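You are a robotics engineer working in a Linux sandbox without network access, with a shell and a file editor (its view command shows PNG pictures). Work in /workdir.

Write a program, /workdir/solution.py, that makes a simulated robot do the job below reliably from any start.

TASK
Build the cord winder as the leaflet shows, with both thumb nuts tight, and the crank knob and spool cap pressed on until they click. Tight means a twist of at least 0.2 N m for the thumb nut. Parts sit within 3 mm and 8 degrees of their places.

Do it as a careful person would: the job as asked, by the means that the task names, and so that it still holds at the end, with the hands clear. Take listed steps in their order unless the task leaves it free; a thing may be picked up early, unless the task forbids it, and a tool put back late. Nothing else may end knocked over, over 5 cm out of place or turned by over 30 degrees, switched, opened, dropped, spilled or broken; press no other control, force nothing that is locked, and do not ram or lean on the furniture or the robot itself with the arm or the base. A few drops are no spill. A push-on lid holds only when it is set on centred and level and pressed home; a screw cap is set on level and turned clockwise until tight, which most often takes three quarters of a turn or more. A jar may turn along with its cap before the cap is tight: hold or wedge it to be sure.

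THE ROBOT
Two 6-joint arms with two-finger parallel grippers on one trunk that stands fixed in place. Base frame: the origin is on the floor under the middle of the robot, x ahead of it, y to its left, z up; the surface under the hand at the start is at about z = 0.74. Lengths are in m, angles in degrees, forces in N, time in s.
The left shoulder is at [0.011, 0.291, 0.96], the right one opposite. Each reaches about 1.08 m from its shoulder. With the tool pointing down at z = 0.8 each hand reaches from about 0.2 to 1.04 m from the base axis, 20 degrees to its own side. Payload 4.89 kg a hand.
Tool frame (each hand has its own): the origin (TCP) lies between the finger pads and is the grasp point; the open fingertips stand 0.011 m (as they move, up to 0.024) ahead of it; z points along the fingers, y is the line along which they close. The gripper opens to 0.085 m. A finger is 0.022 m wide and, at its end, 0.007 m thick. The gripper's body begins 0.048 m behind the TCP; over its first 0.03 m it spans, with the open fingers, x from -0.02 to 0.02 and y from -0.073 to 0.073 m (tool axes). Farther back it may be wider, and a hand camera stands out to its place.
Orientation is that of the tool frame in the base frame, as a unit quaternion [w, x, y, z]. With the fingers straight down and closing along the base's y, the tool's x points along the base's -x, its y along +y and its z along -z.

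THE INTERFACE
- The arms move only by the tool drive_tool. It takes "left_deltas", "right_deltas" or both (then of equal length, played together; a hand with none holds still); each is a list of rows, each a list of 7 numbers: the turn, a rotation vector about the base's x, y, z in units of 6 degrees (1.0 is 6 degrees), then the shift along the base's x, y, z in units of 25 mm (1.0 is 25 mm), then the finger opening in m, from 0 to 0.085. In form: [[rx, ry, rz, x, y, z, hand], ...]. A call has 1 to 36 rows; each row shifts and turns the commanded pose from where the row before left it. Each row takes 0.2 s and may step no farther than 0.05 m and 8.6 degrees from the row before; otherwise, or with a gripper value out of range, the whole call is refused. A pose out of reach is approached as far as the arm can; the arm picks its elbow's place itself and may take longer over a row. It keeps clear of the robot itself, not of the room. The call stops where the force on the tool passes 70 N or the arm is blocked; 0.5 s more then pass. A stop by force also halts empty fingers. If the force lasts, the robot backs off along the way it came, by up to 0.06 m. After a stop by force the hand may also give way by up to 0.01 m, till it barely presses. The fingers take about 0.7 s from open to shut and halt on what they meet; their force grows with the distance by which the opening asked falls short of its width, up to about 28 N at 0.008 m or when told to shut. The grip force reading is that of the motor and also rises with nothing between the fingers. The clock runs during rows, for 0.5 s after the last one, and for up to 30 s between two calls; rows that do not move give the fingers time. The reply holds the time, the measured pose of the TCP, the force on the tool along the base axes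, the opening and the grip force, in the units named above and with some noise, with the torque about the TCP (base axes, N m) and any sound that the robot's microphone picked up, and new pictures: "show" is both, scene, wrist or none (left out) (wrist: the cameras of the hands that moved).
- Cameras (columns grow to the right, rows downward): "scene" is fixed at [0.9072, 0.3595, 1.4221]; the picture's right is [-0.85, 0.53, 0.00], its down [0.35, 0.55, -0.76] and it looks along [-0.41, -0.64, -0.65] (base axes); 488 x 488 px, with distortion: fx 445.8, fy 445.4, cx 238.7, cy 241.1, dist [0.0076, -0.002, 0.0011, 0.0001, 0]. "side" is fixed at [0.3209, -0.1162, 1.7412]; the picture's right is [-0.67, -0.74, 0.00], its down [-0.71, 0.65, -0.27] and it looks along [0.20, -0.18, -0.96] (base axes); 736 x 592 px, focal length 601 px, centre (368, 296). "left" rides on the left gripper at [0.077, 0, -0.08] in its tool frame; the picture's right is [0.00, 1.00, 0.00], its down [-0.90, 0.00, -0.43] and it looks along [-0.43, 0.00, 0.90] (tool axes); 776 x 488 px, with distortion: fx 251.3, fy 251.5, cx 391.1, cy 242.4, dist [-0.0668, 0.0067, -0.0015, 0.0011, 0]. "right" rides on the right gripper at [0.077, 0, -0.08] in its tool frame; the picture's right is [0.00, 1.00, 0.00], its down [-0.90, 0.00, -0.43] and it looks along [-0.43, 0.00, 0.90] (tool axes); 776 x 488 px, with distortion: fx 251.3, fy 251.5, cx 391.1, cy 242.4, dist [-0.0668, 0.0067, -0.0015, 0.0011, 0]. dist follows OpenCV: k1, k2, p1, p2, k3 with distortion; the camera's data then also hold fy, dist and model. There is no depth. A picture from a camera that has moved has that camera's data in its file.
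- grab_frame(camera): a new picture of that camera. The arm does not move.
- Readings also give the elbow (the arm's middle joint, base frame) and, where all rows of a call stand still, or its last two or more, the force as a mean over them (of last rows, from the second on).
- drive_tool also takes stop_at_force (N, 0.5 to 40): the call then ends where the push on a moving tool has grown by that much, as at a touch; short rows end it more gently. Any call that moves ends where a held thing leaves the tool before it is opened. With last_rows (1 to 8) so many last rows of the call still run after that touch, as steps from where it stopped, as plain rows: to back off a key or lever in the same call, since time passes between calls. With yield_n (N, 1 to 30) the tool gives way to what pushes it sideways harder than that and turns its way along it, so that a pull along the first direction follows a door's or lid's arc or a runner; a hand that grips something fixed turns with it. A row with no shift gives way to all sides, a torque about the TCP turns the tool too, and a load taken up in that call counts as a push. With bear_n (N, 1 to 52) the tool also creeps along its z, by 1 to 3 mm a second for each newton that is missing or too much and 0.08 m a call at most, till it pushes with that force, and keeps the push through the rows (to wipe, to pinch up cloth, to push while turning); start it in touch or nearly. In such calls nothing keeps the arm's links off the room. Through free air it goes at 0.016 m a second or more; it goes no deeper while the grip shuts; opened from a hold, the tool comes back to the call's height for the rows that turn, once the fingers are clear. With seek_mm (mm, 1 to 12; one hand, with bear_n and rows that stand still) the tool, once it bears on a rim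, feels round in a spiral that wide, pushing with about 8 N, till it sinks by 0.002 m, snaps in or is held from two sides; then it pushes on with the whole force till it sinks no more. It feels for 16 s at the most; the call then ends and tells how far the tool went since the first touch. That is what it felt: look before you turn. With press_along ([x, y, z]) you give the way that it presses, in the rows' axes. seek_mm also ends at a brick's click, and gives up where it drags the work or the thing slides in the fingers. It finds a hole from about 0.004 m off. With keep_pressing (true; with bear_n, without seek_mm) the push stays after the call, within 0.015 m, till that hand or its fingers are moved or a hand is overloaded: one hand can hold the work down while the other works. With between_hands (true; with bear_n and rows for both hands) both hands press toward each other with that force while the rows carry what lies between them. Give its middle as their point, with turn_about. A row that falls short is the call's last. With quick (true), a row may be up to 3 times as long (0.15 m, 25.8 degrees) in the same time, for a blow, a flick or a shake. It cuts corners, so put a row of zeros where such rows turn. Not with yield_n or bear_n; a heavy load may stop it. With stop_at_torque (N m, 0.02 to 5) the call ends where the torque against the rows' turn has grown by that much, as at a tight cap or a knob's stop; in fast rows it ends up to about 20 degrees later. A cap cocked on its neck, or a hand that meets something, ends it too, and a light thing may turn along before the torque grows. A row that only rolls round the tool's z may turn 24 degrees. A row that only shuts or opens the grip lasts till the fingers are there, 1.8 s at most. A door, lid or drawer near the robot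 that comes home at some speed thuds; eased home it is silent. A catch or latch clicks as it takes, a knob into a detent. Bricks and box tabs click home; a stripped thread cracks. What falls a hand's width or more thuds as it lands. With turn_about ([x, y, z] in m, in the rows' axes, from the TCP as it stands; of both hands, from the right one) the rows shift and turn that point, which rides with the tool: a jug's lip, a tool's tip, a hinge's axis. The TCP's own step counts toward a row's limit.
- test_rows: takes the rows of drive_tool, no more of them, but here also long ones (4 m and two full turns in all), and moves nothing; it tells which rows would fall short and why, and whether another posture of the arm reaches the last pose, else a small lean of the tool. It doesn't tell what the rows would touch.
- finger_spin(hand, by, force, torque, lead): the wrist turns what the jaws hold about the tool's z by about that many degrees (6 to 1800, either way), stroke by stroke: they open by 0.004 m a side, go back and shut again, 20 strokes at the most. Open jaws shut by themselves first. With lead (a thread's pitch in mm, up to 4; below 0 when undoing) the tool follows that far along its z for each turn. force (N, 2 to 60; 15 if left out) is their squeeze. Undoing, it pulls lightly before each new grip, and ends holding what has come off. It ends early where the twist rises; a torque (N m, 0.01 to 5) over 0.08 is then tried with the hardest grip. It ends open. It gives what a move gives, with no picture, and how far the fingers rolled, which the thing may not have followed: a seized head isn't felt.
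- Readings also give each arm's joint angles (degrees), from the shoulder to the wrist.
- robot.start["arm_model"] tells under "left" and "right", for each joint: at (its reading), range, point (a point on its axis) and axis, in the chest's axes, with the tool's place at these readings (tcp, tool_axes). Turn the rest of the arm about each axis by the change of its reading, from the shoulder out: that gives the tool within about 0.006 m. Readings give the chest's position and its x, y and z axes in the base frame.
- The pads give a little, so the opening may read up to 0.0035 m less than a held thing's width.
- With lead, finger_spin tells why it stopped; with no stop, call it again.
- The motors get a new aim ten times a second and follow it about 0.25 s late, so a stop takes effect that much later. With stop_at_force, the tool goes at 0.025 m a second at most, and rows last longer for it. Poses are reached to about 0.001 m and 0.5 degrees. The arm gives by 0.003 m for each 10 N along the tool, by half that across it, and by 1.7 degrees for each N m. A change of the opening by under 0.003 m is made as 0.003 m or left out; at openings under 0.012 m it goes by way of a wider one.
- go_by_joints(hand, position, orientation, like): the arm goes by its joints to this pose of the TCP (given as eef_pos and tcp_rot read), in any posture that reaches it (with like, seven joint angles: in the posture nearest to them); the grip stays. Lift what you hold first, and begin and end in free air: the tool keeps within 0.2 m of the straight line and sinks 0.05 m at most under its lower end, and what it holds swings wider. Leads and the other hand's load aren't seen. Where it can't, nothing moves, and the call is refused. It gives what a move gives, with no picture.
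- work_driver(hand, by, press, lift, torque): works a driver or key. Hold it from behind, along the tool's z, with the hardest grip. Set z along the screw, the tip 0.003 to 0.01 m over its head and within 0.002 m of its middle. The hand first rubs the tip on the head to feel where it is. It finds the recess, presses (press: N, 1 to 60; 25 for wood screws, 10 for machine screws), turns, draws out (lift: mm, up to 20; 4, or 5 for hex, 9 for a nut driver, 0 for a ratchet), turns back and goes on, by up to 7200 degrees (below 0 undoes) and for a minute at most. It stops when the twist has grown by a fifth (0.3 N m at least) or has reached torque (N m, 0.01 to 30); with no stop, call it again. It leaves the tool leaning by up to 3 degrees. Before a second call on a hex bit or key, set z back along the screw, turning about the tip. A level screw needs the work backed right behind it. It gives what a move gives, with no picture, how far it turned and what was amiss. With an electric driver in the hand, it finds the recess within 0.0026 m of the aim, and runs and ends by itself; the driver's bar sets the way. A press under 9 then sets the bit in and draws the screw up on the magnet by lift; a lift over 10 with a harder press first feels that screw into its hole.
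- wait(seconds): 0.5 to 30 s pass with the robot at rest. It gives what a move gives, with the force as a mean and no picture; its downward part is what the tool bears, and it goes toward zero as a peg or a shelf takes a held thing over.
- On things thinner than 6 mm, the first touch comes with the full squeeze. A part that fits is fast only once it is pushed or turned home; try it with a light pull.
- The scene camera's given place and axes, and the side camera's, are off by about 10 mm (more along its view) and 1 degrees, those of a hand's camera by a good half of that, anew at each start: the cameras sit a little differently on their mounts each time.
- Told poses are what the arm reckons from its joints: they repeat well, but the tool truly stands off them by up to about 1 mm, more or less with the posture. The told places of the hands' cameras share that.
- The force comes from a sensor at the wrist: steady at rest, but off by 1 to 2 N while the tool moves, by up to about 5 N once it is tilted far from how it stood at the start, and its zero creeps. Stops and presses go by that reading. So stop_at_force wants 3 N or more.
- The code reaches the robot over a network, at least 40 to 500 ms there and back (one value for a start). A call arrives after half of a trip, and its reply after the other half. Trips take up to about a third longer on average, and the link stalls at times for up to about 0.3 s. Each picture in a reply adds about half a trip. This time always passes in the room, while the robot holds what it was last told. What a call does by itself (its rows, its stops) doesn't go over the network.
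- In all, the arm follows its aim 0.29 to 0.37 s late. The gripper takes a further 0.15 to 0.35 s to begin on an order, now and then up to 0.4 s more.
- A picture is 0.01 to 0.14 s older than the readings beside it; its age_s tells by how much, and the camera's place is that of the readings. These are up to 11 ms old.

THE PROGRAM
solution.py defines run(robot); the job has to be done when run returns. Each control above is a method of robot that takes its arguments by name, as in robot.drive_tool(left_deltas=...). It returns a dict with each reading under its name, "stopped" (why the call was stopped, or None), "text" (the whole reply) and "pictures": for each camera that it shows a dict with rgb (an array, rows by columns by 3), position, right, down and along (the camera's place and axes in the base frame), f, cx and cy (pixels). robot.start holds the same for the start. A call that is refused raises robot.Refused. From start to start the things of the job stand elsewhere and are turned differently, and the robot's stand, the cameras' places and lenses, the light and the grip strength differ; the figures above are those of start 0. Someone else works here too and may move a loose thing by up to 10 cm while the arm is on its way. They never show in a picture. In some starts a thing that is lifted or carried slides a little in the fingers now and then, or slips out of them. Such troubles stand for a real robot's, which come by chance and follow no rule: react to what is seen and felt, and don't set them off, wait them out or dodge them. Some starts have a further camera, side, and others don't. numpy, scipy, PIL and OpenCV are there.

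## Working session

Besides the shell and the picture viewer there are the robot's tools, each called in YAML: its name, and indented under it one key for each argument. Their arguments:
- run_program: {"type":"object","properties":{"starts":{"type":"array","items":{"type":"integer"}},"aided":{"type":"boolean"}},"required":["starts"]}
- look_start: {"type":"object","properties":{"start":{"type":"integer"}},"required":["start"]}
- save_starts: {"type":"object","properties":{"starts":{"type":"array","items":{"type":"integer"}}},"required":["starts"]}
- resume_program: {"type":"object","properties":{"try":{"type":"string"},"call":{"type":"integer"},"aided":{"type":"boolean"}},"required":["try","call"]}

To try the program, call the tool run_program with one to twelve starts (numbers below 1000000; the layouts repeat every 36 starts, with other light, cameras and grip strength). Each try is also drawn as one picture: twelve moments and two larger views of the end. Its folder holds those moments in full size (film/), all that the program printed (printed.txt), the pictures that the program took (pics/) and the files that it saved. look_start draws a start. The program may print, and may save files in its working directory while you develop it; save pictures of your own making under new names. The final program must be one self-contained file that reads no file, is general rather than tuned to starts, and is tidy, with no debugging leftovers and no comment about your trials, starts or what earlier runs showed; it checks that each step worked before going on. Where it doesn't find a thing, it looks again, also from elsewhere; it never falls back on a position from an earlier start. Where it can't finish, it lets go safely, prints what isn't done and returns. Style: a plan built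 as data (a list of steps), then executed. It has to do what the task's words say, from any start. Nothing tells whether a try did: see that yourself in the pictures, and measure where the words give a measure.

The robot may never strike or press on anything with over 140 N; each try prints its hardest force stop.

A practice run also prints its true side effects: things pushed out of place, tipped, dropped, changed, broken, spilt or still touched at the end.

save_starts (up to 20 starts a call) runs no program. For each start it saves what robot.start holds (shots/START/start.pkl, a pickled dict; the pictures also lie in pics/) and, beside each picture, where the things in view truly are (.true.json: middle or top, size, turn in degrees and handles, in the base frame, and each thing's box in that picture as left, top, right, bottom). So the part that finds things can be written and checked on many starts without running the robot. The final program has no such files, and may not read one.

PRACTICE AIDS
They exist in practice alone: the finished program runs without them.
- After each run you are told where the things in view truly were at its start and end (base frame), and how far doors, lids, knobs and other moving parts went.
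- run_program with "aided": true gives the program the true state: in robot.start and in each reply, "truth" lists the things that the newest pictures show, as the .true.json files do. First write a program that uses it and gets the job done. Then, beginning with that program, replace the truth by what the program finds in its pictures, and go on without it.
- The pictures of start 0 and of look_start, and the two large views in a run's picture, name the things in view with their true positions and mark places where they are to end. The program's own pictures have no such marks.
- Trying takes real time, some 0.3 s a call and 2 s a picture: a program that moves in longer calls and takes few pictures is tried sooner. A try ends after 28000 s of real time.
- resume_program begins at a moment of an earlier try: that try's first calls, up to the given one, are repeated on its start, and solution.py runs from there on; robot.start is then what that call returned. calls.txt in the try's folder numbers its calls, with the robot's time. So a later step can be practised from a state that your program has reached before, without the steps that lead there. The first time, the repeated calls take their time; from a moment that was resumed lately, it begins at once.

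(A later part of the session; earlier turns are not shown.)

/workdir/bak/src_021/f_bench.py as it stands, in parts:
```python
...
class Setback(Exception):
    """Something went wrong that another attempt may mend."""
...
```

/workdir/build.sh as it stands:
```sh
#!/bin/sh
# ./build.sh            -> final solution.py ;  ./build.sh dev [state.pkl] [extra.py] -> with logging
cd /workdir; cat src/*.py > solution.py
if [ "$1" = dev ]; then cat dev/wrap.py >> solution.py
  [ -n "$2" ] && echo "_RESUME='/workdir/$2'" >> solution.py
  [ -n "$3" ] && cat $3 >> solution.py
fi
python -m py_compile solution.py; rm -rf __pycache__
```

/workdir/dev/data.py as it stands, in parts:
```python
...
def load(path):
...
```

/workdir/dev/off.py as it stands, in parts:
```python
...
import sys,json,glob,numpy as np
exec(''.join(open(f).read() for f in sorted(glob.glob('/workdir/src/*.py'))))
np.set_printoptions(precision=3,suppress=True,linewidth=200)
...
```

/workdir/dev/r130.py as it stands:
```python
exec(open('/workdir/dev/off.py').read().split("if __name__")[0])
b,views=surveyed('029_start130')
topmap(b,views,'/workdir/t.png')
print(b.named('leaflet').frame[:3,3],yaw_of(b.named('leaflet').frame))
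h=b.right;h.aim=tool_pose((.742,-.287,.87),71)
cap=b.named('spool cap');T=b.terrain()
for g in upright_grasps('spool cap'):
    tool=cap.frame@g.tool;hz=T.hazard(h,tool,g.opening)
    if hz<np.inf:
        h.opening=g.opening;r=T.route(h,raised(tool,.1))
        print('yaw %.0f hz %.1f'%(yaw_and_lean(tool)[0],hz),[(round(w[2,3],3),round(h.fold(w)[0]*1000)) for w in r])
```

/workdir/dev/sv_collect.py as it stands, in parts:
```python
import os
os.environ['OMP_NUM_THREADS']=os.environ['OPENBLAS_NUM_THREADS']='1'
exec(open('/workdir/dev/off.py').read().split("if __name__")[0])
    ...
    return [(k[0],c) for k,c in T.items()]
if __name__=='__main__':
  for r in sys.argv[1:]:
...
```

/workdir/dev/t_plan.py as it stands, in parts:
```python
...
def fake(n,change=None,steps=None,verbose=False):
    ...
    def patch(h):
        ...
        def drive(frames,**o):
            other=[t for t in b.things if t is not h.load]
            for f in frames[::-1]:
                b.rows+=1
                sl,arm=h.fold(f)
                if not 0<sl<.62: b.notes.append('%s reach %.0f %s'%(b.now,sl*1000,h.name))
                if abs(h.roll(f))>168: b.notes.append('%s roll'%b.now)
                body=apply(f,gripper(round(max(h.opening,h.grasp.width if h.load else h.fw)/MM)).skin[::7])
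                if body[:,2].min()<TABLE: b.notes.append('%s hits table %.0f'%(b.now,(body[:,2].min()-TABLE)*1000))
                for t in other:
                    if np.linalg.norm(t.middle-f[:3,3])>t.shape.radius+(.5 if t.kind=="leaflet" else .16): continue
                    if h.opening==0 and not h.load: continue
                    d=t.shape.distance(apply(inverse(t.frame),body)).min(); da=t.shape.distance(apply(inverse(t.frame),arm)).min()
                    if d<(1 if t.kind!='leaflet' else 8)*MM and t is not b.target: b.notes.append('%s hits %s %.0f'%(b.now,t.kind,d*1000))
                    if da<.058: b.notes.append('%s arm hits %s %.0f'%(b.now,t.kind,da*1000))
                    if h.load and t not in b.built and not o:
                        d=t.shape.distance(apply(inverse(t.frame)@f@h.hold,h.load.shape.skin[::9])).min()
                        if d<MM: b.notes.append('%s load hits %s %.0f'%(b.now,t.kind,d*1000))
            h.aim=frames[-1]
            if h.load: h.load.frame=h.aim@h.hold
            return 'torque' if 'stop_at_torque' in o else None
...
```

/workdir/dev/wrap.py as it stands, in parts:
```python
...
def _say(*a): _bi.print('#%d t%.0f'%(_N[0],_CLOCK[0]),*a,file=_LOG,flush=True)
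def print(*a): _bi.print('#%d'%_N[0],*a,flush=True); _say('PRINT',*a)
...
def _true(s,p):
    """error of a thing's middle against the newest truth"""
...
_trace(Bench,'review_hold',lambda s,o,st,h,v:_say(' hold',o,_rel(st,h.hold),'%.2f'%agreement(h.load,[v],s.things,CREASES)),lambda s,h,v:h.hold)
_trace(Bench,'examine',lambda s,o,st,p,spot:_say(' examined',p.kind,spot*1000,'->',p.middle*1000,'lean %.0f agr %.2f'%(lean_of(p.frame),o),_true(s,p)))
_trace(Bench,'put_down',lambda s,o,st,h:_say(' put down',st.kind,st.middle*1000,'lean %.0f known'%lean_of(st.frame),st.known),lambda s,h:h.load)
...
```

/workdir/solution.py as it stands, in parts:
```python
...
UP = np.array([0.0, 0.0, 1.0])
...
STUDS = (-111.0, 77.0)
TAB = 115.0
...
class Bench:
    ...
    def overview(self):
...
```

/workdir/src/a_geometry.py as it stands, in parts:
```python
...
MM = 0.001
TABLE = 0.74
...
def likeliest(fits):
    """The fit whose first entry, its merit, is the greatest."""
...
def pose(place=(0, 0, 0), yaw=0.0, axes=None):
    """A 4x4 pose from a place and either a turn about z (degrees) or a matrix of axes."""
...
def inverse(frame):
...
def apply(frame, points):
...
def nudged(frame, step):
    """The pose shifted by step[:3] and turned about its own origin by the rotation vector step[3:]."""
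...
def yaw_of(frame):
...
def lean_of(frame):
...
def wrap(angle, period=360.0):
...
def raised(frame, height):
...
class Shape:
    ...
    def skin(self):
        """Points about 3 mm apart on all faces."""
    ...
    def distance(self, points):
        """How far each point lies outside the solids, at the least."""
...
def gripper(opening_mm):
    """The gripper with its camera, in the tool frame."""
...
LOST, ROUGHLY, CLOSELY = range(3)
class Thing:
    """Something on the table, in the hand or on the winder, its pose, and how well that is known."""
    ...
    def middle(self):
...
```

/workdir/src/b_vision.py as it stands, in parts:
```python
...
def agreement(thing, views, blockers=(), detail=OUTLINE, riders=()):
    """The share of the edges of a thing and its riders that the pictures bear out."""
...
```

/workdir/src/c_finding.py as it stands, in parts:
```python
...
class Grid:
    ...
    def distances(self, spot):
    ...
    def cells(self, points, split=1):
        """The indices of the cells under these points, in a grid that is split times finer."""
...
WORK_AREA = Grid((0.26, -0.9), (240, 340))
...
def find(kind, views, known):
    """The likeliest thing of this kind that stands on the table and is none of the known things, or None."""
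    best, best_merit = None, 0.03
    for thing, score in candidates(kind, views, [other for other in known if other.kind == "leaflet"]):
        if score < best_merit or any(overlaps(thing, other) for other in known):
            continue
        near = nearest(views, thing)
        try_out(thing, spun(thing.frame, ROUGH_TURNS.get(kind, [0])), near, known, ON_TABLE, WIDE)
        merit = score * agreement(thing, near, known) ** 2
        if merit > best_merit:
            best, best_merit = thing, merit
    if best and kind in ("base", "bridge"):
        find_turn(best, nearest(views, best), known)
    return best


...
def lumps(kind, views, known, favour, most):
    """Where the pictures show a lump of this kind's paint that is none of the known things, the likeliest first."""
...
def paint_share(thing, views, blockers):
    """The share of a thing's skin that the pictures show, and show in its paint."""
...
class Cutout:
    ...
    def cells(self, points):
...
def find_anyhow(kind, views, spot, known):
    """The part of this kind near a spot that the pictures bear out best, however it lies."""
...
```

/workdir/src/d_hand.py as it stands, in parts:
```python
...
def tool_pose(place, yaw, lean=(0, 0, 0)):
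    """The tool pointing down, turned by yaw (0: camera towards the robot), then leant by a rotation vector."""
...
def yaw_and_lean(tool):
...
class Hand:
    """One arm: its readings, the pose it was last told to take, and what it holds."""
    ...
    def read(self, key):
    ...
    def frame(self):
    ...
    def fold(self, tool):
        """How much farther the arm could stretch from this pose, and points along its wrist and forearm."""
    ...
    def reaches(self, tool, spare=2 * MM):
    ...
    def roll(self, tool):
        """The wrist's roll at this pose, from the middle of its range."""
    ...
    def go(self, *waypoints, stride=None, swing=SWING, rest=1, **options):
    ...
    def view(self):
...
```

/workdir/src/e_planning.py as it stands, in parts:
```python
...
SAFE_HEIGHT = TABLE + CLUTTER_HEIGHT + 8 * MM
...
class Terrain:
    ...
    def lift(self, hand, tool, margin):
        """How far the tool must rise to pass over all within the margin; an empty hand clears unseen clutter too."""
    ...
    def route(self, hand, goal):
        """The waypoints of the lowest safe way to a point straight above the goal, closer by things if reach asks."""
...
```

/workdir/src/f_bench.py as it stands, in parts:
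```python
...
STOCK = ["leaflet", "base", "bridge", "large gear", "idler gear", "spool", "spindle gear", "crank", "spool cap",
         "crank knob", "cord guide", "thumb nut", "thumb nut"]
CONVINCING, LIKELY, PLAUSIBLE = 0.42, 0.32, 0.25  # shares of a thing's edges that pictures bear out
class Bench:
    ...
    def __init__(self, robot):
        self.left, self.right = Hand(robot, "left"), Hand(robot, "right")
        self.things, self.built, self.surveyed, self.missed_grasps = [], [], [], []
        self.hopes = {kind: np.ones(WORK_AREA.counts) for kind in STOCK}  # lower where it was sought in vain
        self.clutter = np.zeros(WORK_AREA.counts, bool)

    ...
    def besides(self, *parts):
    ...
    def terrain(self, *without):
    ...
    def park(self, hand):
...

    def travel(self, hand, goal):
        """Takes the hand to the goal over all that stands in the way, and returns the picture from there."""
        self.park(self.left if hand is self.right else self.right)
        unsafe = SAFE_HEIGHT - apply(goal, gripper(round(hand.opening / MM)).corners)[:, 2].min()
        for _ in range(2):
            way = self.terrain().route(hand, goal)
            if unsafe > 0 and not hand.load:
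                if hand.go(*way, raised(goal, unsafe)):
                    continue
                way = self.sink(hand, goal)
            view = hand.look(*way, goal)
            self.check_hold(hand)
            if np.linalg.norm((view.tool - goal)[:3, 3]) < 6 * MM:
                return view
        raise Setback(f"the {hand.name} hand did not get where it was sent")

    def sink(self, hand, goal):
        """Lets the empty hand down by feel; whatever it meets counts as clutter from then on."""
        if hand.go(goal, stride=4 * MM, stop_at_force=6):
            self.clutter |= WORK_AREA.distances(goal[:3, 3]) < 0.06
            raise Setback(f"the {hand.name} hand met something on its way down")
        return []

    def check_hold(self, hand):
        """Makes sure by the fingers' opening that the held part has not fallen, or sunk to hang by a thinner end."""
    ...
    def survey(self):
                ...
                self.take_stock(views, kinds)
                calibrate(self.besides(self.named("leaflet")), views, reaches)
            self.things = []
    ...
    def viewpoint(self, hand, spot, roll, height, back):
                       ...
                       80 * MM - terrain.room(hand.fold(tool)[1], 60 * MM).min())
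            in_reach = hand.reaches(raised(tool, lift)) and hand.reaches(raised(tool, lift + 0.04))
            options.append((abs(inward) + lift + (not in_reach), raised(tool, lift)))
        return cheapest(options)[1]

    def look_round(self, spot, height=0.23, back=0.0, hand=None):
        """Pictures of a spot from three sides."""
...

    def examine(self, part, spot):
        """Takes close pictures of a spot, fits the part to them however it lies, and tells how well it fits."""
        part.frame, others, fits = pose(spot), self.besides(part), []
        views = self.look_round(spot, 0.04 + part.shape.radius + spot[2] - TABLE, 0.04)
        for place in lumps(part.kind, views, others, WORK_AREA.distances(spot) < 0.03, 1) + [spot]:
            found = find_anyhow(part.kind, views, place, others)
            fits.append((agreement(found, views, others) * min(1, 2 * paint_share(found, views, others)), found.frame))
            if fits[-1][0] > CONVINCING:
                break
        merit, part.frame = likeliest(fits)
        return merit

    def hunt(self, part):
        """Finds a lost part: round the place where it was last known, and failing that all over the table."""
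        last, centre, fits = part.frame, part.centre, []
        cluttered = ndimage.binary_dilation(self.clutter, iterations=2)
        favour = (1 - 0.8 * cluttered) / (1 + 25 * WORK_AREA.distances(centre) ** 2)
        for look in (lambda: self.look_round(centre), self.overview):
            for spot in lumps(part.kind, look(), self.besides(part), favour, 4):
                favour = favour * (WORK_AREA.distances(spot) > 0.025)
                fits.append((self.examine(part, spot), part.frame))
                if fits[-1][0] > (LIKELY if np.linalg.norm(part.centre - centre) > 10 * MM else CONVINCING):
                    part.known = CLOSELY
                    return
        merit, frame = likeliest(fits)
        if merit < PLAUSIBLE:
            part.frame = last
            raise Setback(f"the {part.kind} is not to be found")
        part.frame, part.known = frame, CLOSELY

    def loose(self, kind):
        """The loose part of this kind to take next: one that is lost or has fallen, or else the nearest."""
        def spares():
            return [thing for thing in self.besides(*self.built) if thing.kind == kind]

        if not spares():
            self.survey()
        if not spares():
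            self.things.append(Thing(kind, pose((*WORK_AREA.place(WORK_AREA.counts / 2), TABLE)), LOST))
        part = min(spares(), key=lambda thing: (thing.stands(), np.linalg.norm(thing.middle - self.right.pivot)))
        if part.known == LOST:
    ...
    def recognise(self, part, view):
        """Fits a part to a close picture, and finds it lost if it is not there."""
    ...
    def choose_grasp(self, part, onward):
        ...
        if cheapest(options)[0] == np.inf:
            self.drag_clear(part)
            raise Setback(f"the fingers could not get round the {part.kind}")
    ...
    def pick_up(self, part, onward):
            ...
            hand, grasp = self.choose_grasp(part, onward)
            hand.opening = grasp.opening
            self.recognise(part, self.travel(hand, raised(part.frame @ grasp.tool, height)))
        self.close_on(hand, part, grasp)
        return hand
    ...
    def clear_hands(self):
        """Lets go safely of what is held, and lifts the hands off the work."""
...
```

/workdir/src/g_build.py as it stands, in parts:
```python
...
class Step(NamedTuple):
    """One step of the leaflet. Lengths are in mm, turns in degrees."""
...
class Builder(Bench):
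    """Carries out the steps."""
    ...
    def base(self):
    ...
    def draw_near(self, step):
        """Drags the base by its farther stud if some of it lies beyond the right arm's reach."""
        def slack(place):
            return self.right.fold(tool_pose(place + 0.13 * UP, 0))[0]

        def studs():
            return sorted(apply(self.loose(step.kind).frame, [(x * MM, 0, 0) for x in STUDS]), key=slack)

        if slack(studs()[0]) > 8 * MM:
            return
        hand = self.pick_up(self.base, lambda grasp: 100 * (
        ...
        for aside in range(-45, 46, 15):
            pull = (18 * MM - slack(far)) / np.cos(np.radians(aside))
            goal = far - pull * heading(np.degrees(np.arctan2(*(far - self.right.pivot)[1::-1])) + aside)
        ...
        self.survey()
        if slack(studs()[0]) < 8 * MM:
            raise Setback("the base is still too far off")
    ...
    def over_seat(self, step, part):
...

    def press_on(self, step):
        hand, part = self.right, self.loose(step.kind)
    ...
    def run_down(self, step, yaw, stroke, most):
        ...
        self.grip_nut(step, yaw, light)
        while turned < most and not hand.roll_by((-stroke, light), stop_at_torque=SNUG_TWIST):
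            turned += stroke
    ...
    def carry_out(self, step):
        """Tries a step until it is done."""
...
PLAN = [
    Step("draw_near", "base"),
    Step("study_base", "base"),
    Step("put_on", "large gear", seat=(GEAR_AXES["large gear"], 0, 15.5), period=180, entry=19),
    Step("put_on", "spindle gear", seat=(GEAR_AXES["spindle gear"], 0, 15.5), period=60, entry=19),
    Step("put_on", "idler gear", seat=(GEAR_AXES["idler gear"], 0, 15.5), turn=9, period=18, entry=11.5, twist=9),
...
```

```bash
cd /workdir && python3 - <<'E'
def sub(path,old,new):
    s=open(path).read(); assert s.count(old)==1,(path,old[:60],s.count(old)); open(path,'w').write(s.replace(old,new))
def between(path,a,b,new):
    s=open(path).read(); i=s.index(a); j=s.index(b,i); open(path,'w').write(s[:i]+new+s[j:])
c,e,f,g='src/c_finding.py','src/e_planning.py','src/f_bench.py','src/g_build.py'
between(f,'    def travel(self','    def check_hold','''    def travel(self, hand, goal):
        """Takes the hand to the goal over all that stands in the way, and returns the picture from there."""
        self.park(self.left if hand is self.right else self.right)
        depth = SAFE_HEIGHT - apply(goal, gripper(round(hand.opening / MM)).corners)[:, 2].min()
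        for _ in range(2):
            way = self.terrain().route(hand, goal)
            if hand.load or depth < 0:
                hand.look(*way, goal)
            elif not hand.go(*way, raised(goal, depth)):
                self.sink(hand, goal)
            self.check_hold(hand)
            if np.linalg.norm((hand.frame - goal)[:3, 3]) < 6 * MM:
                return hand.view()
        raise Setback(f"the {hand.name} hand did not get where it was sent")

    def sink(self, hand, goal):
        """Lets the empty hand down by feel and takes a picture; what it meets counts as clutter from then on."""
        if hand.go(goal, stride=4 * MM, rest=2, stop_at_force=6, show="wrist"):
            self.clutter |= WORK_AREA.distances(goal[:3, 3]) < 0.06
            raise Setback(f"the {hand.name} hand met something on its way down")

''')
sub(f,'''            in_reach = hand.reaches(raised(tool, lift)) and hand.reaches(raised(tool, lift + 0.04))
            options.append((abs(inward) + lift + (not in_reach), raised(tool, lift)))
''','''            in_reach = all(hand.reaches(raised(tool, rise)) for rise in (lift, terrain.lift(hand, tool, 20 * MM)))
            options.append((abs(inward) + lift + (not in_reach), raised(tool, lift)))
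''')
between(f,'    def hunt(self','    def loose(','''    def suspects(self, part, views, favour):
        """The spots at which the pictures may show a lost part, lying or standing, leaving out what is ruled out."""
        others = self.besides(part)
        standing = find(part.kind, views, others)
        for spot in lumps(part.kind, views, others, favour * self.hopes, 4) + ([standing.centre] if standing else []):
            near = WORK_AREA.distances(spot) < 0.025
            if favour[WORK_AREA.cells(spot[None])].all():
                favour[near], self.hopes[near] = 0, 0.1 * self.hopes[near]
                yield spot

    def hunt(self, part):
        """Finds a lost part: round the place where it was last known, and failing that all over the table."""
        last, centre, fits = part.frame, part.centre, []
        cluttered = ndimage.binary_dilation(self.clutter, iterations=2)
        favour = (1 - 0.8 * cluttered) / (1 + 25 * WORK_AREA.distances(centre) ** 2)
        try:
            for look in (lambda: self.look_round(centre), self.overview):
                for spot in self.suspects(part, look(), favour):
                    fits.append((self.examine(part, spot), part.frame))
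        finally:
            pass

''')
E
```

```text
(no output)
```

```bash
cd /workdir && python3 - <<'E'
def sub(path,old,new):
    s=open(path).read(); assert s.count(old)==1,(path,old[:60],s.count(old)); open(path,'w').write(s.replace(old,new))
def between(path,a,b,new):
    s=open(path).read(); i=s.index(a); j=s.index(b,i); open(path,'w').write(s[:i]+new+s[j:])
c,e,f,g='src/c_finding.py','src/e_planning.py','src/f_bench.py','src/g_build.py'
sub(f,'''        self.hopes = {kind: np.ones(WORK_AREA.counts) for kind in STOCK}  # lower where it was sought in vain
''','''        self.hopes = np.ones(WORK_AREA.counts)  # lower where the part that is lost has been sought in vain
''')
between(f,'    def examine(self','    def loose(','''    def examine(self, part, spot):
        """Takes close pictures of a spot and fits the part's like to them, however it lies; tells how well, and it."""
        last, part.frame, others, fits = part.frame, pose(spot), self.besides(part), []
        try:
            views = self.look_round(spot, 0.04 + part.shape.radius + spot[2] - TABLE, 0.04)
        finally:
            part.frame = last
        for place in lumps(part.kind, views, others, WORK_AREA.distances(spot) < 0.03, 1) + [spot]:
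            found = find_anyhow(part.kind, views, place, others)
            fits.append((agreement(found, views, others) * min(1, 2 * paint_share(found, views, others)), found))
            if fits[-1][0] > CONVINCING:
                break
        return likeliest(fits)

    def suspects(self, part):
        """The spots at which a lost part may lie or stand: round where it was last known, then all over the table."""
        others, cluttered = self.besides(part), ndimage.binary_dilation(self.clutter, iterations=2)
        favour = self.hopes * (1 - 0.8 * cluttered) / (1 + 25 * WORK_AREA.distances(part.centre) ** 2)
        for look in (lambda: self.look_round(part.centre), self.overview):
            views = look()
            standing = find(part.kind, views, others)
            for spot in lumps(part.kind, views, others, favour, 4) + ([standing.centre] if standing else []):
                if favour[WORK_AREA.cells(spot[None])].all():
                    near = WORK_AREA.distances(spot) < 0.025
                    favour[near], self.hopes[near] = 0, 0.1 * self.hopes[near]
                    yield spot

    def hunt(self, part):
        """Finds a lost part."""
        fits = []
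        for spot in self.suspects(part):
            merit, found = self.examine(part, spot)
            if merit > (LIKELY if np.linalg.norm(found.centre - part.centre) > 10 * MM else CONVINCING):
                break
            fits.append((merit, found))
        else:
            merit, found = likeliest(fits)
        if merit < PLAUSIBLE:
            raise Setback(f"the {part.kind} is not to be found")
        part.frame, part.known, self.hopes = found.frame, CLOSELY, np.ones(WORK_AREA.counts)

''')
sub(f,'''            hand.opening = grasp.opening
            self.recognise(part, self.travel(hand, raised(part.frame @ grasp.tool, height)))
''','''            hand.opening, tool = grasp.opening, part.frame @ grasp.tool
            try:
                self.recognise(part, self.travel(hand, raised(tool, height)))
            except Setback:
                self.missed_grasps.append(tool)
                raise
''')
sub('dev/wrap.py',"""_say(' examined',p.kind,spot*1000,'->',p.middle*1000,'lean %.0f agr %.2f'%(lean_of(p.frame),o),_true(s,p))""","""_say(' examined',p.kind,spot*1000,'->',o[1].middle*1000,'lean %.0f agr %.2f'%(lean_of(o[1].frame),o[0]),_true(s,o[1]))""")
E
cat dev/x_here.py | head -30; python3 - <<'E'
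import pickle,glob,numpy as np
from collections import defaultdict
L=defaultdict(list)
for f in sorted(glob.glob('/workdir/dev/sv/*.pkl')):
    d=pickle.load(open(f,'rb'));n=int(f.split('start')[1][:-4])%36
    fr=dict(d['things'])['leaflet'];L[n].append((round(fr[0,3]*1000),round(fr[1,3]*1000),round(np.degrees(np.arctan2(fr[1,0],fr[0,0])),1)))
for n in sorted(L): print(n,[tuple(map(float,x)) for x in L[n]])
E
```

```text
_new0=Builder.__init__
def _new1(s,robot):
    _new0(s,robot)
    for h in (s.left,s.right): h.aim=h.frame; h.opening=float(min(h.read('width'),WIDE_OPEN))
    if _CALL: _N[0]=_CALL
    for t in s.things:
        if t.kind in _LOSTK and t not in s.built: t.known=LOST; t.frame=pose(_LOSTK[t.kind])
    del PLAN[_STEPS:]
Builder.__init__=_new1
0 [(949.0, -262.0, -91.2), (950.0, -261.0, -91.2)]
1 [(1063.0, -253.0, -88.6), (1064.0, -255.0, -89.0)]
2 [(1105.0, -293.0, -93.6)]
3 [(1063.0, -274.0, -88.9), (1064.0, -274.0, -88.6)]
4 [(1011.0, -219.0, -90.1)]
5 [(1108.0, -300.0, -91.4)]
6 [(1028.0, -219.0, -88.9), (1028.0, -220.0, -88.9)]
7 [(1064.0, -206.0, -89.8), (1063.0, -206.0, -89.6)]
8 [(959.0, -298.0, -91.3)]
9 [(904.0, -427.0, -90.0), (903.0, -427.0, -90.1)]
10 [(950.0, -249.0, -88.9)]
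11 [(959.0, -264.0, -89.8), (960.0, -265.0, -90.1)]
12 [(963.0, -241.0, -89.8)]
13 [(950.0, -291.0, -88.8), (951.0, -291.0, -88.8)]
14 [(994.0, -392.0, -86.6), (992.0, -393.0, -86.5)]
15 [(1013.0, -385.0, -86.6), (1013.0, -386.0, -86.5)]
16 [(1006.0, -221.0, -91.5), (1006.0, -220.0, -91.7)]
17 [(997.0, -284.0, -90.8)]
18 [(1055.0, -205.0, -89.8), (1057.0, -203.0, -90.0)]
19 [(1104.0, -293.0, -86.9), (1104.0, -295.0, -87.0)]
20 [(961.0, -280.0, -90.9), (962.0, -281.0, -90.8)]
21 [(1045.0, -203.0, -87.8), (1045.0, -202.0, -88.1)]
22 [(998.0, -237.0, -89.9)]
23 [(1036.0, -255.0, -89.8), (1036.0, -253.0, -89.8)]
24 [(1112.0, -264.0, -89.8)]
27 [(937.0, -303.0, -88.8)]
29 [(960.0, -212.0, -89.9)]
30 [(1057.0, -210.0, -89.3)]
31 [(1062.0, -218.0, -90.1)]
33 [(949.0, -214.0, -91.3)]
34 [(1111.0, -216.0, -89.9)]
35 [(1055.0, -203.0, -90.9)]
```

```bash
cd /workdir && cat > dev/t_plan2.py <<'E'
# kinematic stand-in: whole plan without vision; stops at rows out of reach; reports reach, roll, collisions
import os
os.environ['OMP_NUM_THREADS']=os.environ['OPENBLAS_NUM_THREADS']='1'
import sys,glob,pickle,io,time
from collections import Counter
SRC=os.environ.get('SRC','/workdir/src')
exec(''.join(open(f).read() for f in sorted(glob.glob(SRC+'/*.py'))))
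cv2.setNumThreads(1);np.set_printoptions(precision=0,suppress=True)
SV={}
for f in sorted(glob.glob('/workdir/dev/sv/*.pkl')):
    if 'start128' not in f: SV[int(f.split('start')[1][:-4])%36]=pickle.load(open(f,'rb'))
POOL={}
for d in SV.values():
    lf=dict(d['things'])['leaflet']
    for k,f in d['things']: POOL.setdefault(k,[]).append(f[:3,3]-lf[:3,3])
def gap(a,b):
    return min(b.shape.distance(apply(inverse(b.frame)@a.frame,a.shape.skin[::3])).min(),a.shape.distance(apply(inverse(a.frame)@b.frame,b.shape.skin[::3])).min())
def layout(n):
    if n<36: d=SV[n];return [Thing(k,f) for k,f in d['things']],d['clutter'].copy()
    rng=np.random.default_rng(n);d=SV[rng.choice(list(SV))];th=[Thing(k,f) for k,f in d['things'] if k in('leaflet','base')];lf=th[0].frame[:3,3]
    cl=ndimage.binary_dilation(d['clutter'],iterations=8)
    for k in STOCK[2:]:
        while True:
            p=lf+POOL[k][rng.integers(len(POOL[k]))]+np.r_[rng.normal(0,.03,2),0]
            t=Thing(k,pose((*p[:2],TABLE),rng.uniform(0,360)))
            if .41<p[0]<1.0 and -.75<p[1]<.22 and not cl[WORK_AREA.cells(p[None])].any() and all(gap(t,o)>GAP for o in th if np.linalg.norm(o.middle-t.middle)<o.shape.radius+t.shape.radius+GAP): break
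        th.append(t)
    return th,d['clutter'].copy()
GAP=float(os.environ.get('GAP',25))*MM
class FV:
    def __init__(s,t): s.tool=t
G=globals(); G['fit']=G['find_turn']=G['calibrate']=G['find']=lambda *a,**k:None; G['agreement']=lambda *a,**k:1
def _try(thing,frames,*a,**k):
    if len(frames)==36: thing.frame=frames[16]
    elif len(frames)<20: thing.frame=frames[len(frames)//2 if len(frames)==9 and k.get('riders') is not None else 0]
    else: return 0
    return 1
G['try_out']=_try
Hand.frame=property(lambda s:s.__dict__.get('aim',np.eye(4)))
class Rb: start={}
def fake(n):
    things,cl=layout(n); b=Builder(Rb); b.things,b.clutter=things,cl; b.notes=[]; b.rows=0
    b.survey=lambda:None; b.find_winder=lambda:setattr(b.base,'known',CLOSELY); b.fit_winder=lambda *a:1
    b.hunt=lambda p:(setattr(p,'known',CLOSELY),b.log.append('/hunt'))
    def patch(h):
        h.aim=tool_pose((0.36,0.52*h.side,1.05),0) if h.side>0 else tool_pose((.69,-.36,1.05),0)
        h.read=lambda key:h.grasp.width if h.load else h.fw; h.fw=0
        def drive(frames,**o):
            other=[t for t in b.things if t is not h.load];stop=None
            for f in frames:
                b.rows+=1; sl,arm=h.fold(f)
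                if sl<-2*MM or sl>.62: b.notes.append('%s reach %.0f %s'%(b.now,sl*1000,h.name));stop='blocked';break
                h.aim=f
                if abs(h.roll(f))>168: b.notes.append('%s roll'%b.now)
                body=apply(f,gripper(round(max(h.opening,h.grasp.width if h.load else h.fw)/MM)).skin[::7])
                if body[:,2].min()<TABLE: b.notes.append('%s hits table %.0f'%(b.now,(body[:,2].min()-TABLE)*1000))
                for t in other:
                    if np.linalg.norm(t.middle-f[:3,3])>t.shape.radius+(.5 if t.kind=="leaflet" else .16): continue
                    if h.opening==0 and not h.load: continue
                    d=t.shape.distance(apply(inverse(t.frame),body)).min(); da=t.shape.distance(apply(inverse(t.frame),arm)).min()
                    if d<(1 if t.kind!='leaflet' else 6)*MM and t is not b.target: b.notes.append('%s hits %s %.0f'%(b.now,t.kind,d*1000))
                    if da<.052: b.notes.append('%s arm hits %s %.0f'%(b.now,t.kind,da*1000))
                    if h.load and t not in b.built and not set(o)-{'show'}:
                        d=t.shape.distance(apply(inverse(t.frame)@f@h.hold,h.load.shape.skin[::9])).min()
                        if d<MM: b.notes.append('%s load hits %s %.0f'%(b.now,t.kind,d*1000))
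            if h.load: h.load.frame=h.aim@h.hold
            return stop or ('torque' if 'stop_at_torque' in o else None)
        h.drive=drive; h.view=lambda:FV(h.aim)
        def feel(depth,force=4,stride=0):
            if h.load and b.mode=='seat': drive([raised(h.aim,b.step.catch*MM-b.over_seat(b.step,h.load)[2])],x=1); h.clicked=b.step.action=='press_on'
            elif h.load and force<10: drive([raised(h.aim,max(TABLE-h.load.foot,TABLE+.0002-apply(h.aim,gripper(round(h.grasp.width/MM)).corners)[:,2].min()))],x=1)
            elif not h.load: drive([raised(h.aim,-.02)],x=1)
            return True
        h.feel_down=feel
        def roll_by(*st,**o):
            for turn,op in st:
                h.opening=op; drive([nudged(h.aim,np.radians([0,0,0,0,0,t])) for t in np.linspace(0,turn,6)])
            return 'x'
        h.roll_by=roll_by
    patch(b.left); patch(b.right); b.target=None
    def wrapm(name,pre=None,post=None):
        f=getattr(b,name)
        def g(*a):
            if pre: pre(*a)
            o=f(*a)
            if post: post(o,*a)
            return o
        setattr(b,name,g)
    def pre_close(h,p,g):
        h.fw=g.width; b.target=p
        if g.drawback or p.kind=='base': b.log.append('%s/%s%d'%(p.kind,h.name[0].upper(),np.linalg.norm(yaw_and_lean(p.frame@g.tool)[1])))
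    wrapm('close_on',pre_close); wrapm('lower',lambda s:setattr(b,'mode','seat'),lambda o,s:setattr(b,'mode',''))
    wrapm('drag_clear',lambda p:b.log.append('/drag %s %s'%(p.kind,p.middle[:2]*1000)))
    rd=b.run_down; b.run_down=lambda *a:rd(*a)+2000
    base0=b.base.frame; b.mode=''; b.log=[]; out=io.StringIO(); t0=time.time()
    with contextlib.redirect_stdout(out):
        for step in PLAN:
            b.now,b.step=step.kind,step
            try: b.carry_out(step)
            except Impasse as e: b.notes.append('FAILED %s %s %s'%(step.kind,e,[t.middle[:2]*1000 for t in b.things if t.kind in(step.kind,'leaflet')])); break
        b.now='end';b.clear_hands();b.park(b.left);b.park(b.right)
    worst={}
    for x in b.notes:
        w=x.split(); key=x if 'FAILED' in x else ' '.join(t for t in w if not t.lstrip('-').isdigit()); val=[int(t) for t in w if t.lstrip('-').isdigit()]
        worst[key]=min(worst.get(key,999),val[0] if val else 0)
    moved=np.r_[(b.base.frame-base0)[:2,3]*1000,wrap(yaw_of(b.base.frame)-yaw_of(base0))]
    print(n,'%.0fs'%(time.time()-t0),b.log,worst or '',dict(Counter(out.getvalue().splitlines())) or '',moved if np.abs(moved).max()>1 else '',flush=True)
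    return b
if __name__=='__main__':
    for n in map(int,sys.argv[1:]):
        if n>=36 or n in SV: fake(n)
E
(SRC=/workdir/bak/src_029 python3 dev/t_plan2.py $(seq 0 35) > dev/plan_old.log 2>&1 &); timeout 560 python3 dev/t_plan2.py $(seq 0 35) > dev/plan_new.log 2>&1; echo OLD; cat dev/plan_old.log; echo NEW; cat dev/plan_new.log
```

```text
OLD
0 27s []   
1 31s ['large gear/L29']   
2 48s ['base/L9', 'spindle gear/R9', 'idler gear/L20', 'thumb nut/L40']   [-21. -32.  20.]
3 35s ['spindle gear/L0', 'thumb nut/R9']   
4 25s ['idler gear/L9']   
5 28s ['thumb nut/L0']   
6 29s ['spindle gear/L29']   
7 26s ['idler gear/L0']   
8 31s ['large gear/R9']   
9 23s []   
10 14s []   
11 13s []   
12 14s []   
13 15s ['thumb nut/L0']   
14 18s ['spindle gear/R9']   
15 16s ['thumb nut/R9']   
16 15s ['crank/R0']   
17 16s ['idler gear/L0']   
18 19s ['thumb nut/L0', 'thumb nut/L9']   
19 20s ['thumb nut/R9', 'thumb nut/L20']   
20 22s ['large gear/L0']   
21 22s ['spindle gear/L20', 'thumb nut/L0', 'crank knob/R20']   
22 18s ['thumb nut/L9', 'spool cap/R20']   
23 23s ['large gear/L9', 'idler gear/L0', 'thumb nut/L0']   
NEW
0 28s []   
1 34s ['large gear/L29']   
2 49s ['base/L9', 'spindle gear/R9', 'idler gear/L20', 'thumb nut/L40']   [-21. -32.  20.]
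3 36s ['spindle gear/L0', 'thumb nut/R9']   
4 23s ['idler gear/L9']   
5 29s ['thumb nut/L0']   
6 28s ['spindle gear/L29']   
7 29s ['idler gear/L0']   
8 32s ['large gear/R9']   
9 20s []   
10 15s []   
11 14s []   
12 14s []   
13 16s ['thumb nut/L0']   
14 19s ['spindle gear/R9']   
15 17s ['thumb nut/R9']   
16 15s ['crank/R0']   
17 18s ['idler gear/L0']   
18 20s ['thumb nut/L0', 'thumb nut/L9']   
19 21s ['thumb nut/R9', 'thumb nut/L20']   
20 22s ['large gear/L0']   
21 22s ['spindle gear/L20', 'thumb nut/L0', 'crank knob/R20']   
22 20s ['thumb nut/L9', 'spool cap/R20']   
```

```bash
cd /workdir && pkill -f t_plan2; python3 dev/r130.py; (python3 dev/t_plan2.py $(seq 100 2 160) > dev/plan_a.log 2>&1 &); (python3 dev/t_plan2.py $(seq 101 2 161) > dev/plan_b.log 2>&1 &); sleep 520; cat dev/plan_a.log dev/plan_b.log | cut -c1-330
```

```text
[ 0.998 -0.237  0.74 ] -89.90334780272956
yaw -70 hz 18.5 [(np.float64(0.87), 215), (np.float64(0.893), 106), (np.float64(0.912), 10), (np.float64(0.866), 6)]
100 27s ['base/L9', 'thumb nut/L9', 'thumb nut/L9']   [-21. -32.  20.]
102 17s ['idler gear/L0']   
104 14s []   
106 20s ['spindle gear/R9', 'idler gear/L0']   
108 20s ['spindle gear/R39', 'thumb nut/L0']   
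110 17s ['idler gear/L0', 'thumb nut/L20']   
112 13s []   
114 15s []   
116 20s ['large gear/L20', 'idler gear/L0']   
118 27s ['large gear/L0', 'idler gear/L9']   
120 18s []   
122 18s []   
124 22s ['thumb nut/L0']   
126 20s []   
128 21s ['idler gear/L0']   
130 19s ['thumb nut/L0']   
132 16s ['crank/R9']   
134 16s ['thumb nut/R9']   
136 13s []   
138 11s []   
140 11s []   
142 19s ['large gear/R9', 'thumb nut/L0']   
144 12s []   
146 17s ['thumb nut/R9']   
148 16s ['thumb nut/R9']   
150 10s []   
152 18s ['thumb nut/R9', 'thumb nut/R19']   
154 15s ['crank/R0']   
156 15s ['idler gear/L9']   
158 16s ['crank/R0']   
101 18s ['thumb nut/R9']   
103 19s ['thumb nut/R29', 'spool/R9']   
105 25s ['spindle gear/L0', 'idler gear/L9', 'thumb nut/R20', 'spool cap/R9']   
107 17s ['large gear/L29']   
109 18s ['thumb nut/R9']   
111 18s ['idler gear/L0', 'thumb nut/R9']   
113 13s []   
115 16s []   
117 22s ['thumb nut/R9', 'thumb nut/L19']   
119 20s ['idler gear/L0']   
121 25s ['spindle gear/R20', 'idler gear/L0']   
123 20s ['thumb nut/R9']   
125 33s ['spindle gear/R9', 'thumb nut/R9', 'thumb nut/R20', 'spool cap/R9']   
127 19s ['crank/R0']   
129 20s ['idler gear/L0']   
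131 24s ['large gear/L0', 'thumb nut/L0']   
133 14s ['thumb nut/R9']   
135 16s ['spindle gear/L0']   
137 15s ['idler gear/L0', 'thumb nut/R9']   
139 22s ['spindle gear/R9', 'idler gear/L0', 'thumb nut/R9', 'thumb nut/L20', 'crank/R0']   
141 19s ['large gear/L20', 'idler gear/L0']   
143 16s ['thumb nut/R9', 'crank/R0']   
145 12s []   
147 12s []   
149 15s []   
151 19s ['spindle gear/L0']   
153 21s ['idler gear/L0', 'bridge/R50', 'thumb nut/L0', 'crank/R0']   
```

```bash
cd /workdir && cat > dev/tab.py <<'E'
exec(open('/workdir/dev/t_plan2.py').read().split('class FV')[0])
class Rb: start={f'{h}_{k}':v for h in('left','right') for k,v in (('tcp_rot',[0,0,1,0]),('eef_pos',[.5,0,1]))}
h=Hand(Rb,'right')
for n,d in sorted(SV.items()):
    f=dict(d['things'])['base']
    s=[h.fold(tool_pose(apply(f,(x*MM,0,z)),0))[0]*1000 for x,z in((-111,.13),(77,.13),(115,.10),(115,.13))]
    if min(s)<80: print(n,'%.0f'%yaw_of(f),np.array(s))
E
python3 dev/tab.py; cat dev/x_drop.py | head -40; cat dev/plan_a.log dev/plan_b.log | grep -c . ; grep -h '{' dev/plan_a.log dev/plan_b.log
```

```text
2 -101 [-49.  56.  79.  74.]
3 -101 [ 68. 135. 149. 143.]
24 90 [134.  92.  84.  79.]


# ======== dev experiment: let parts fall on purpose to practise the recovery
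_RNG=[None]; _DROPPED={}; _PDROP=0.8
_drive=Hand.drive
def _drv(s,frames,**o):
    if _RNG[0] is None: _RNG[0]=np.random.default_rng(int(s.robot.start['pictures']['right']['rgb'].sum())+_SEED)
    p=s.load
    if p and p.kind!='base' and 'show' in o and len(frames)>8 and id(p) not in _DROPPED:
        _DROPPED[id(p)]=p
        if _RNG[0].random()<_PDROP:
            k=int(_RNG[0].integers(3,min(len(frames)-3,30)))
            st=_drive(s,frames[:k])
            if st: return st
            s.opening=min(WIDE_OPEN,s.grasp.width+14*MM); _drive(s,frames[k:k+2])
            s.opening=0; _drive(s,frames[k+1:k+2]*2)
            _say('DROP',p.kind,k,len(frames),p.middle*1000,'w%.1f'%(s.read('width')*1000))
            return 'dropped'
    return _drive(s,frames,**o)
Hand.drive=_drv
_SEED=0
58
```

```bash
cd /workdir && pkill -f t_plan2; python3 - <<'E'
def sub(path,old,new):
    s=open(path).read(); assert s.count(old)==1,(path,old[:60],s.count(old)); open(path,'w').write(s.replace(old,new))
g='src/g_build.py'
sub(g,'''        def slack(place):
            return self.right.fold(tool_pose(place + 0.13 * UP, 0))[0]

        def studs():
            return sorted(apply(self.loose(step.kind).frame, [(x * MM, 0, 0) for x in STUDS]), key=slack)

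        if slack(studs()[0]) > 8 * MM:
''','''        def slack():
            ends = apply(self.loose(step.kind).frame, [(x * MM, 0, 0.13) for x in (STUDS[0], TAB)])
            return min(self.right.fold(tool_pose(end, 0))[0] for end in ends)

        def studs():
            places = apply(self.base.frame, [(x * MM, 0, 0) for x in STUDS])
            return sorted(places, key=lambda place: -np.linalg.norm(place - self.right.pivot))

        if slack() > 8 * MM:
''')
sub(g,'pull = (18 * MM - slack(far)) /','pull = (18 * MM - slack()) /')
sub(g,'        if slack(studs()[0]) < 8 * MM:','        if slack() < 8 * MM:')
E
cat > dev/x_look.py <<'E'


# ======== dev experiment: examine look-alikes to learn how well they fit
_START=int(_os.getcwd().split('start')[-1])
def _look(s,step):
    views=s.overview()
    kinds=['crank knob','thumb nut','spool cap','cord guide','idler gear','spindle gear','crank','large gear','spool']
    for kind in kinds[:5] if _START%2==0 else kinds[:2]+kinds[5:]:
        f=find(kind,views,s.things); spots=[f.centre] if f else []
        spots+=[p for p in lumps(kind,views,s.things,np.ones(WORK_AREA.counts),3) if all(np.linalg.norm((p-q)[:2])>.025 for q in spots)]
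        for p in spots[:3]:
            _say('FALSE',kind,p*1000,'clutter',ndimage.binary_dilation(s.clutter,iterations=2)[WORK_AREA.cells(p[None])])
            try: s.examine(Thing(kind,pose((.3,-.85,TABLE))),p)
            except Setback as e: _say('SETBACK',e); s.clear_hands()
Builder.lookalike=_look
if _START<100: PLAN[2:]=[Step('lookalike','x')]
E
./build.sh dev "" dev/x_look.py; python3 dev/t_plan2.py 2
```

```text
2 35s ['base/L9', 'spindle gear/R9', 'idler gear/L20', 'thumb nut/L40']   [-21. -32.  20.]
```

run_program:
  starts: [128,130,20,11]
  aided: true

```text
start 128: the program ran to its end; ended at 915 s after 305 calls; force stops 0; side effects: none; picture: runs/030_start128/film.png
truly, at the start (base frame, m): winder base middle [0.69, -0.27, 0.764], turned -90.0 degrees; large gear middle [0.842, 0.097, 0.758], turned 85.0 degrees; idler gear middle [0.53, -0.109, 0.745], turned 93.0 degrees; spindle gear middle [0.762, -0.037, 0.778], turned -55.0 degrees; gear bridge middle [0.551, -0.275, 0.745], turned 122.0 degrees; crank middle [0.792, -0.575, 0.755], turned -42.0 degrees; empty spool middle [0.8, -0.32, 0.76], turned 115.0 degrees; cord guide middle [0.676, -0.652, 0.766], turned -30.0 degrees; thumb nut middle [0.802, -0.104, 0.747], turned 113.0 degrees; thumb nut middle [0.698, 0.02, 0.747], turned -14.0 degrees; crank knob middle [0.776, -0.382, 0.754], turned 74.0 degrees; spool cap middle [0.739, -0.443, 0.747], turned -75.0 degrees; blue lock plunger middle [0.625, 0.295, 0.756], turned -108.0 degrees; yellow lock plunger middle [0.705, 0.29, 0.756], turned -75.0 degrees; green lock plunger middle [0.605, 0.365, 0.756], turned -84.0 degrees; white lock plunger middle [0.685, 0.365, 0.756], turned -80.0 degrees
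truly, at the end (base frame, m): winder base middle [0.691, -0.27, 0.764], turned -90.0 degrees; large gear middle [0.691, -0.223, 0.774], turned 97.0 degrees; idler gear middle [0.69, -0.269, 0.76], turned 103.0 degrees; spindle gear middle [0.691, -0.302, 0.793], turned -30.0 degrees; gear bridge middle [0.691, -0.252, 0.772], turned -90.0 degrees; crank middle [0.69, -0.206, 0.794], turned 93.0 degrees; empty spool middle [0.691, -0.302, 0.799], turned 150.0 degrees; cord guide middle [0.69, -0.385, 0.78], turned -91.0 degrees; thumb nut middle [0.69, -0.347, 0.784], turned 136.0 degrees; thumb nut middle [0.691, -0.159, 0.784], turned 179.0 degrees; crank knob middle [0.689, -0.186, 0.806], turned 90.0 degrees; spool cap middle [0.691, -0.302, 0.828], turned -64.0 degrees; nest plate middle [0.578, 0.555, 0.747], turned -92.0 degrees; green lock plunger middle [0.605, 0.365, 0.756], turned -84.0 degrees
#23 Setback: the large gear is not where it was.
#303 The cord winder is built.

start 130: the program ran to its end; ended at 1040 s after 341 calls; force stops 0; side effects: none; picture: runs/030_start130/film.png
truly, at the start (base frame, m): winder base middle [0.741, -0.254, 0.764], turned -91.0 degrees; large gear middle [0.611, -0.023, 0.758], turned 58.0 degrees; idler gear middle [0.641, -0.213, 0.745], turned -158.0 degrees; spindle gear middle [0.598, -0.146, 0.778], turned -109.0 degrees; gear bridge middle [0.52, -0.384, 0.745], turned -51.0 degrees; crank middle [0.835, -0.462, 0.755], turned 86.0 degrees; empty spool middle [0.775, -0.551, 0.76], turned -89.0 degrees; cord guide middle [0.862, -0.182, 0.766], turned 158.0 degrees; thumb nut middle [0.921, 0.068, 0.747], turned -19.0 degrees; thumb nut middle [0.826, -0.279, 0.747], turned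 103.0 degrees; crank knob middle [0.718, -0.539, 0.754], turned 164.0 degrees; spool cap middle [0.964, -0.495, 0.747], turned 32.0 degrees; blue lock plunger middle [0.675, 0.345, 0.756], turned -108.0 degrees; yellow lock plunger middle [0.755, 0.34, 0.756], turned -75.0 degrees; green lock plunger middle [0.655, 0.415, 0.756], turned -84.0 degrees; white lock plunger middle [0.735, 0.415, 0.756], turned -80.0 degrees
truly, at the end (base frame, m): winder base middle [0.741, -0.254, 0.764], turned -91.0 degrees; large gear middle [0.742, -0.207, 0.774], turned 146.0 degrees; idler gear middle [0.741, -0.254, 0.76], turned -119.0 degrees; spindle gear middle [0.74, -0.286, 0.793], turned -90.0 degrees; gear bridge middle [0.741, -0.237, 0.772], turned -91.0 degrees; crank middle [0.742, -0.19, 0.794], turned 89.0 degrees; empty spool middle [0.74, -0.286, 0.799], turned -146.0 degrees; cord guide middle [0.738, -0.369, 0.78], turned 88.0 degrees; thumb nut middle [0.739, -0.331, 0.784], turned -166.0 degrees; thumb nut middle [0.743, -0.143, 0.784], turned -105.0 degrees; crank knob middle [0.743, -0.17, 0.806], turned -178.0 degrees; spool cap middle [0.74, -0.286, 0.828], turned 57.0 degrees; nest plate middle [0.628, 0.605, 0.747], turned -92.0 degrees; green lock plunger middle [0.655, 0.415, 0.756], turned -84.0 degrees
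#209 Setback: the crank slipped from the fingers.
#290 Setback: the spool cap has slid in the fingers.
#339 The cord winder is built.

start 20: the program ran to its end; ended at 751 s after 126 calls; force stops 0; side effects: none; picture: runs/030_start20/film.png
truly, at the start (base frame, m): winder base middle [0.69, -0.27, 0.764], turned -90.0 degrees; large gear middle [0.842, 0.097, 0.758], turned 85.0 degrees; idler gear middle [0.53, -0.109, 0.745], turned 93.0 degrees; spindle gear middle [0.762, -0.037, 0.778], turned -55.0 degrees; gear bridge middle [0.551, -0.275, 0.745], turned 122.0 degrees; crank middle [0.792, -0.575, 0.755], turned -42.0 degrees; empty spool middle [0.8, -0.321, 0.76], turned 115.0 degrees; cord guide middle [0.676, -0.653, 0.766], turned -30.0 degrees; thumb nut middle [0.802, -0.105, 0.747], turned 113.0 degrees; thumb nut middle [0.698, 0.02, 0.747], turned -14.0 degrees; crank knob middle [0.776, -0.382, 0.754], turned 74.0 degrees; spool cap middle [0.739, -0.443, 0.747], turned -75.0 degrees; blue lock plunger middle [0.625, 0.295, 0.756], turned -108.0 degrees; yellow lock plunger middle [0.705, 0.29, 0.756], turned -75.0 degrees; green lock plunger middle [0.605, 0.365, 0.756], turned -84.0 degrees; white lock plunger middle [0.685, 0.365, 0.756], turned -80.0 degrees
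truly, at the end (base frame, m): winder base middle [0.69, -0.27, 0.764], turned -90.0 degrees; large gear middle [0.842, 0.097, 0.758], turned 85.0 degrees; idler gear middle [0.53, -0.109, 0.745], turned 93.0 degrees; spindle gear middle [0.762, -0.037, 0.778], turned -55.0 degrees; gear bridge middle [0.551, -0.275, 0.745], turned 122.0 degrees; crank middle [0.792, -0.575, 0.755], turned -42.0 degrees; empty spool middle [0.8, -0.321, 0.76], turned 115.0 degrees; cord guide middle [0.676, -0.653, 0.766], turned -30.0 degrees; thumb nut middle [0.802, -0.105, 0.747], turned 113.0 degrees; thumb nut middle [0.698, 0.02, 0.747], turned -14.0 degrees; crank knob middle [0.776, -0.382, 0.754], turned 74.0 degrees; spool cap middle [0.739, -0.443, 0.747], turned -75.0 degrees; nest plate middle [0.578, 0.555, 0.747], turned -92.0 degrees; green lock plunger middle [0.605, 0.365, 0.756], turned -84.0 degrees
#124 The cord winder is built.

start 11: the program ran to its end; ended at 789 s after 126 calls; force stops 0; side effects: none; picture: runs/030_start11/film.png
truly, at the start (base frame, m): winder base middle [0.761, -0.305, 0.764], turned -108.0 degrees; large gear middle [0.526, -0.118, 0.758], turned 15.0 degrees; idler gear middle [0.768, -0.009, 0.745], turned 134.0 degrees; spindle gear middle [0.71, 0.097, 0.778], turned 63.0 degrees; gear bridge middle [0.552, -0.254, 0.745], turned 178.0 degrees; crank middle [0.48, -0.463, 0.755], turned 31.0 degrees; empty spool middle [0.822, -0.532, 0.76], turned -57.0 degrees; cord guide middle [0.607, -0.381, 0.766], turned 98.0 degrees; thumb nut middle [0.63, -0.189, 0.747], turned 143.0 degrees; thumb nut middle [0.758, -0.087, 0.747], turned 76.0 degrees; crank knob middle [0.448, -0.326, 0.754],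 turned -76.0 degrees; spool cap middle [0.709, -0.651, 0.747], turned 130.0 degrees; blue lock plunger middle [0.625, 0.295, 0.756], turned -108.0 degrees; yellow lock plunger middle [0.705, 0.29, 0.756], turned -75.0 degrees; green lock plunger middle [0.605, 0.365, 0.756], turned -84.0 degrees; leaflet middle [0.959, -0.265, 0.873], turned -90.0 degrees
truly, at the end (base frame, m): winder base middle [0.761, -0.305, 0.764], turned -108.0 degrees; large gear middle [0.526, -0.118, 0.758], turned 15.0 degrees; idler gear middle [0.768, -0.009, 0.745], turned 134.0 degrees; spindle gear middle [0.71, 0.097, 0.778], turned 63.0 degrees; gear bridge middle [0.552, -0.254, 0.745], turned 178.0 degrees; crank middle [0.48, -0.463, 0.755], turned 31.0 degrees; empty spool middle [0.742, -0.51, 0.76], turned -64.0 degrees; cord guide middle [0.607, -0.381, 0.766], turned 98.0 degrees; thumb nut middle [0.63, -0.189, 0.747], turned 143.0 degrees; thumb nut middle [0.758, -0.087, 0.747], turned 76.0 degrees; crank knob middle [0.448, -0.326, 0.754], turned -76.0 degrees; spool cap middle [0.709, -0.651, 0.747], turned 130.0 degrees; nest plate middle [0.578, 0.555, 0.747], turned -92.0 degrees; green lock plunger middle [0.605, 0.365, 0.756], turned -84.0 degrees
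#124 The cord winder is built.
```

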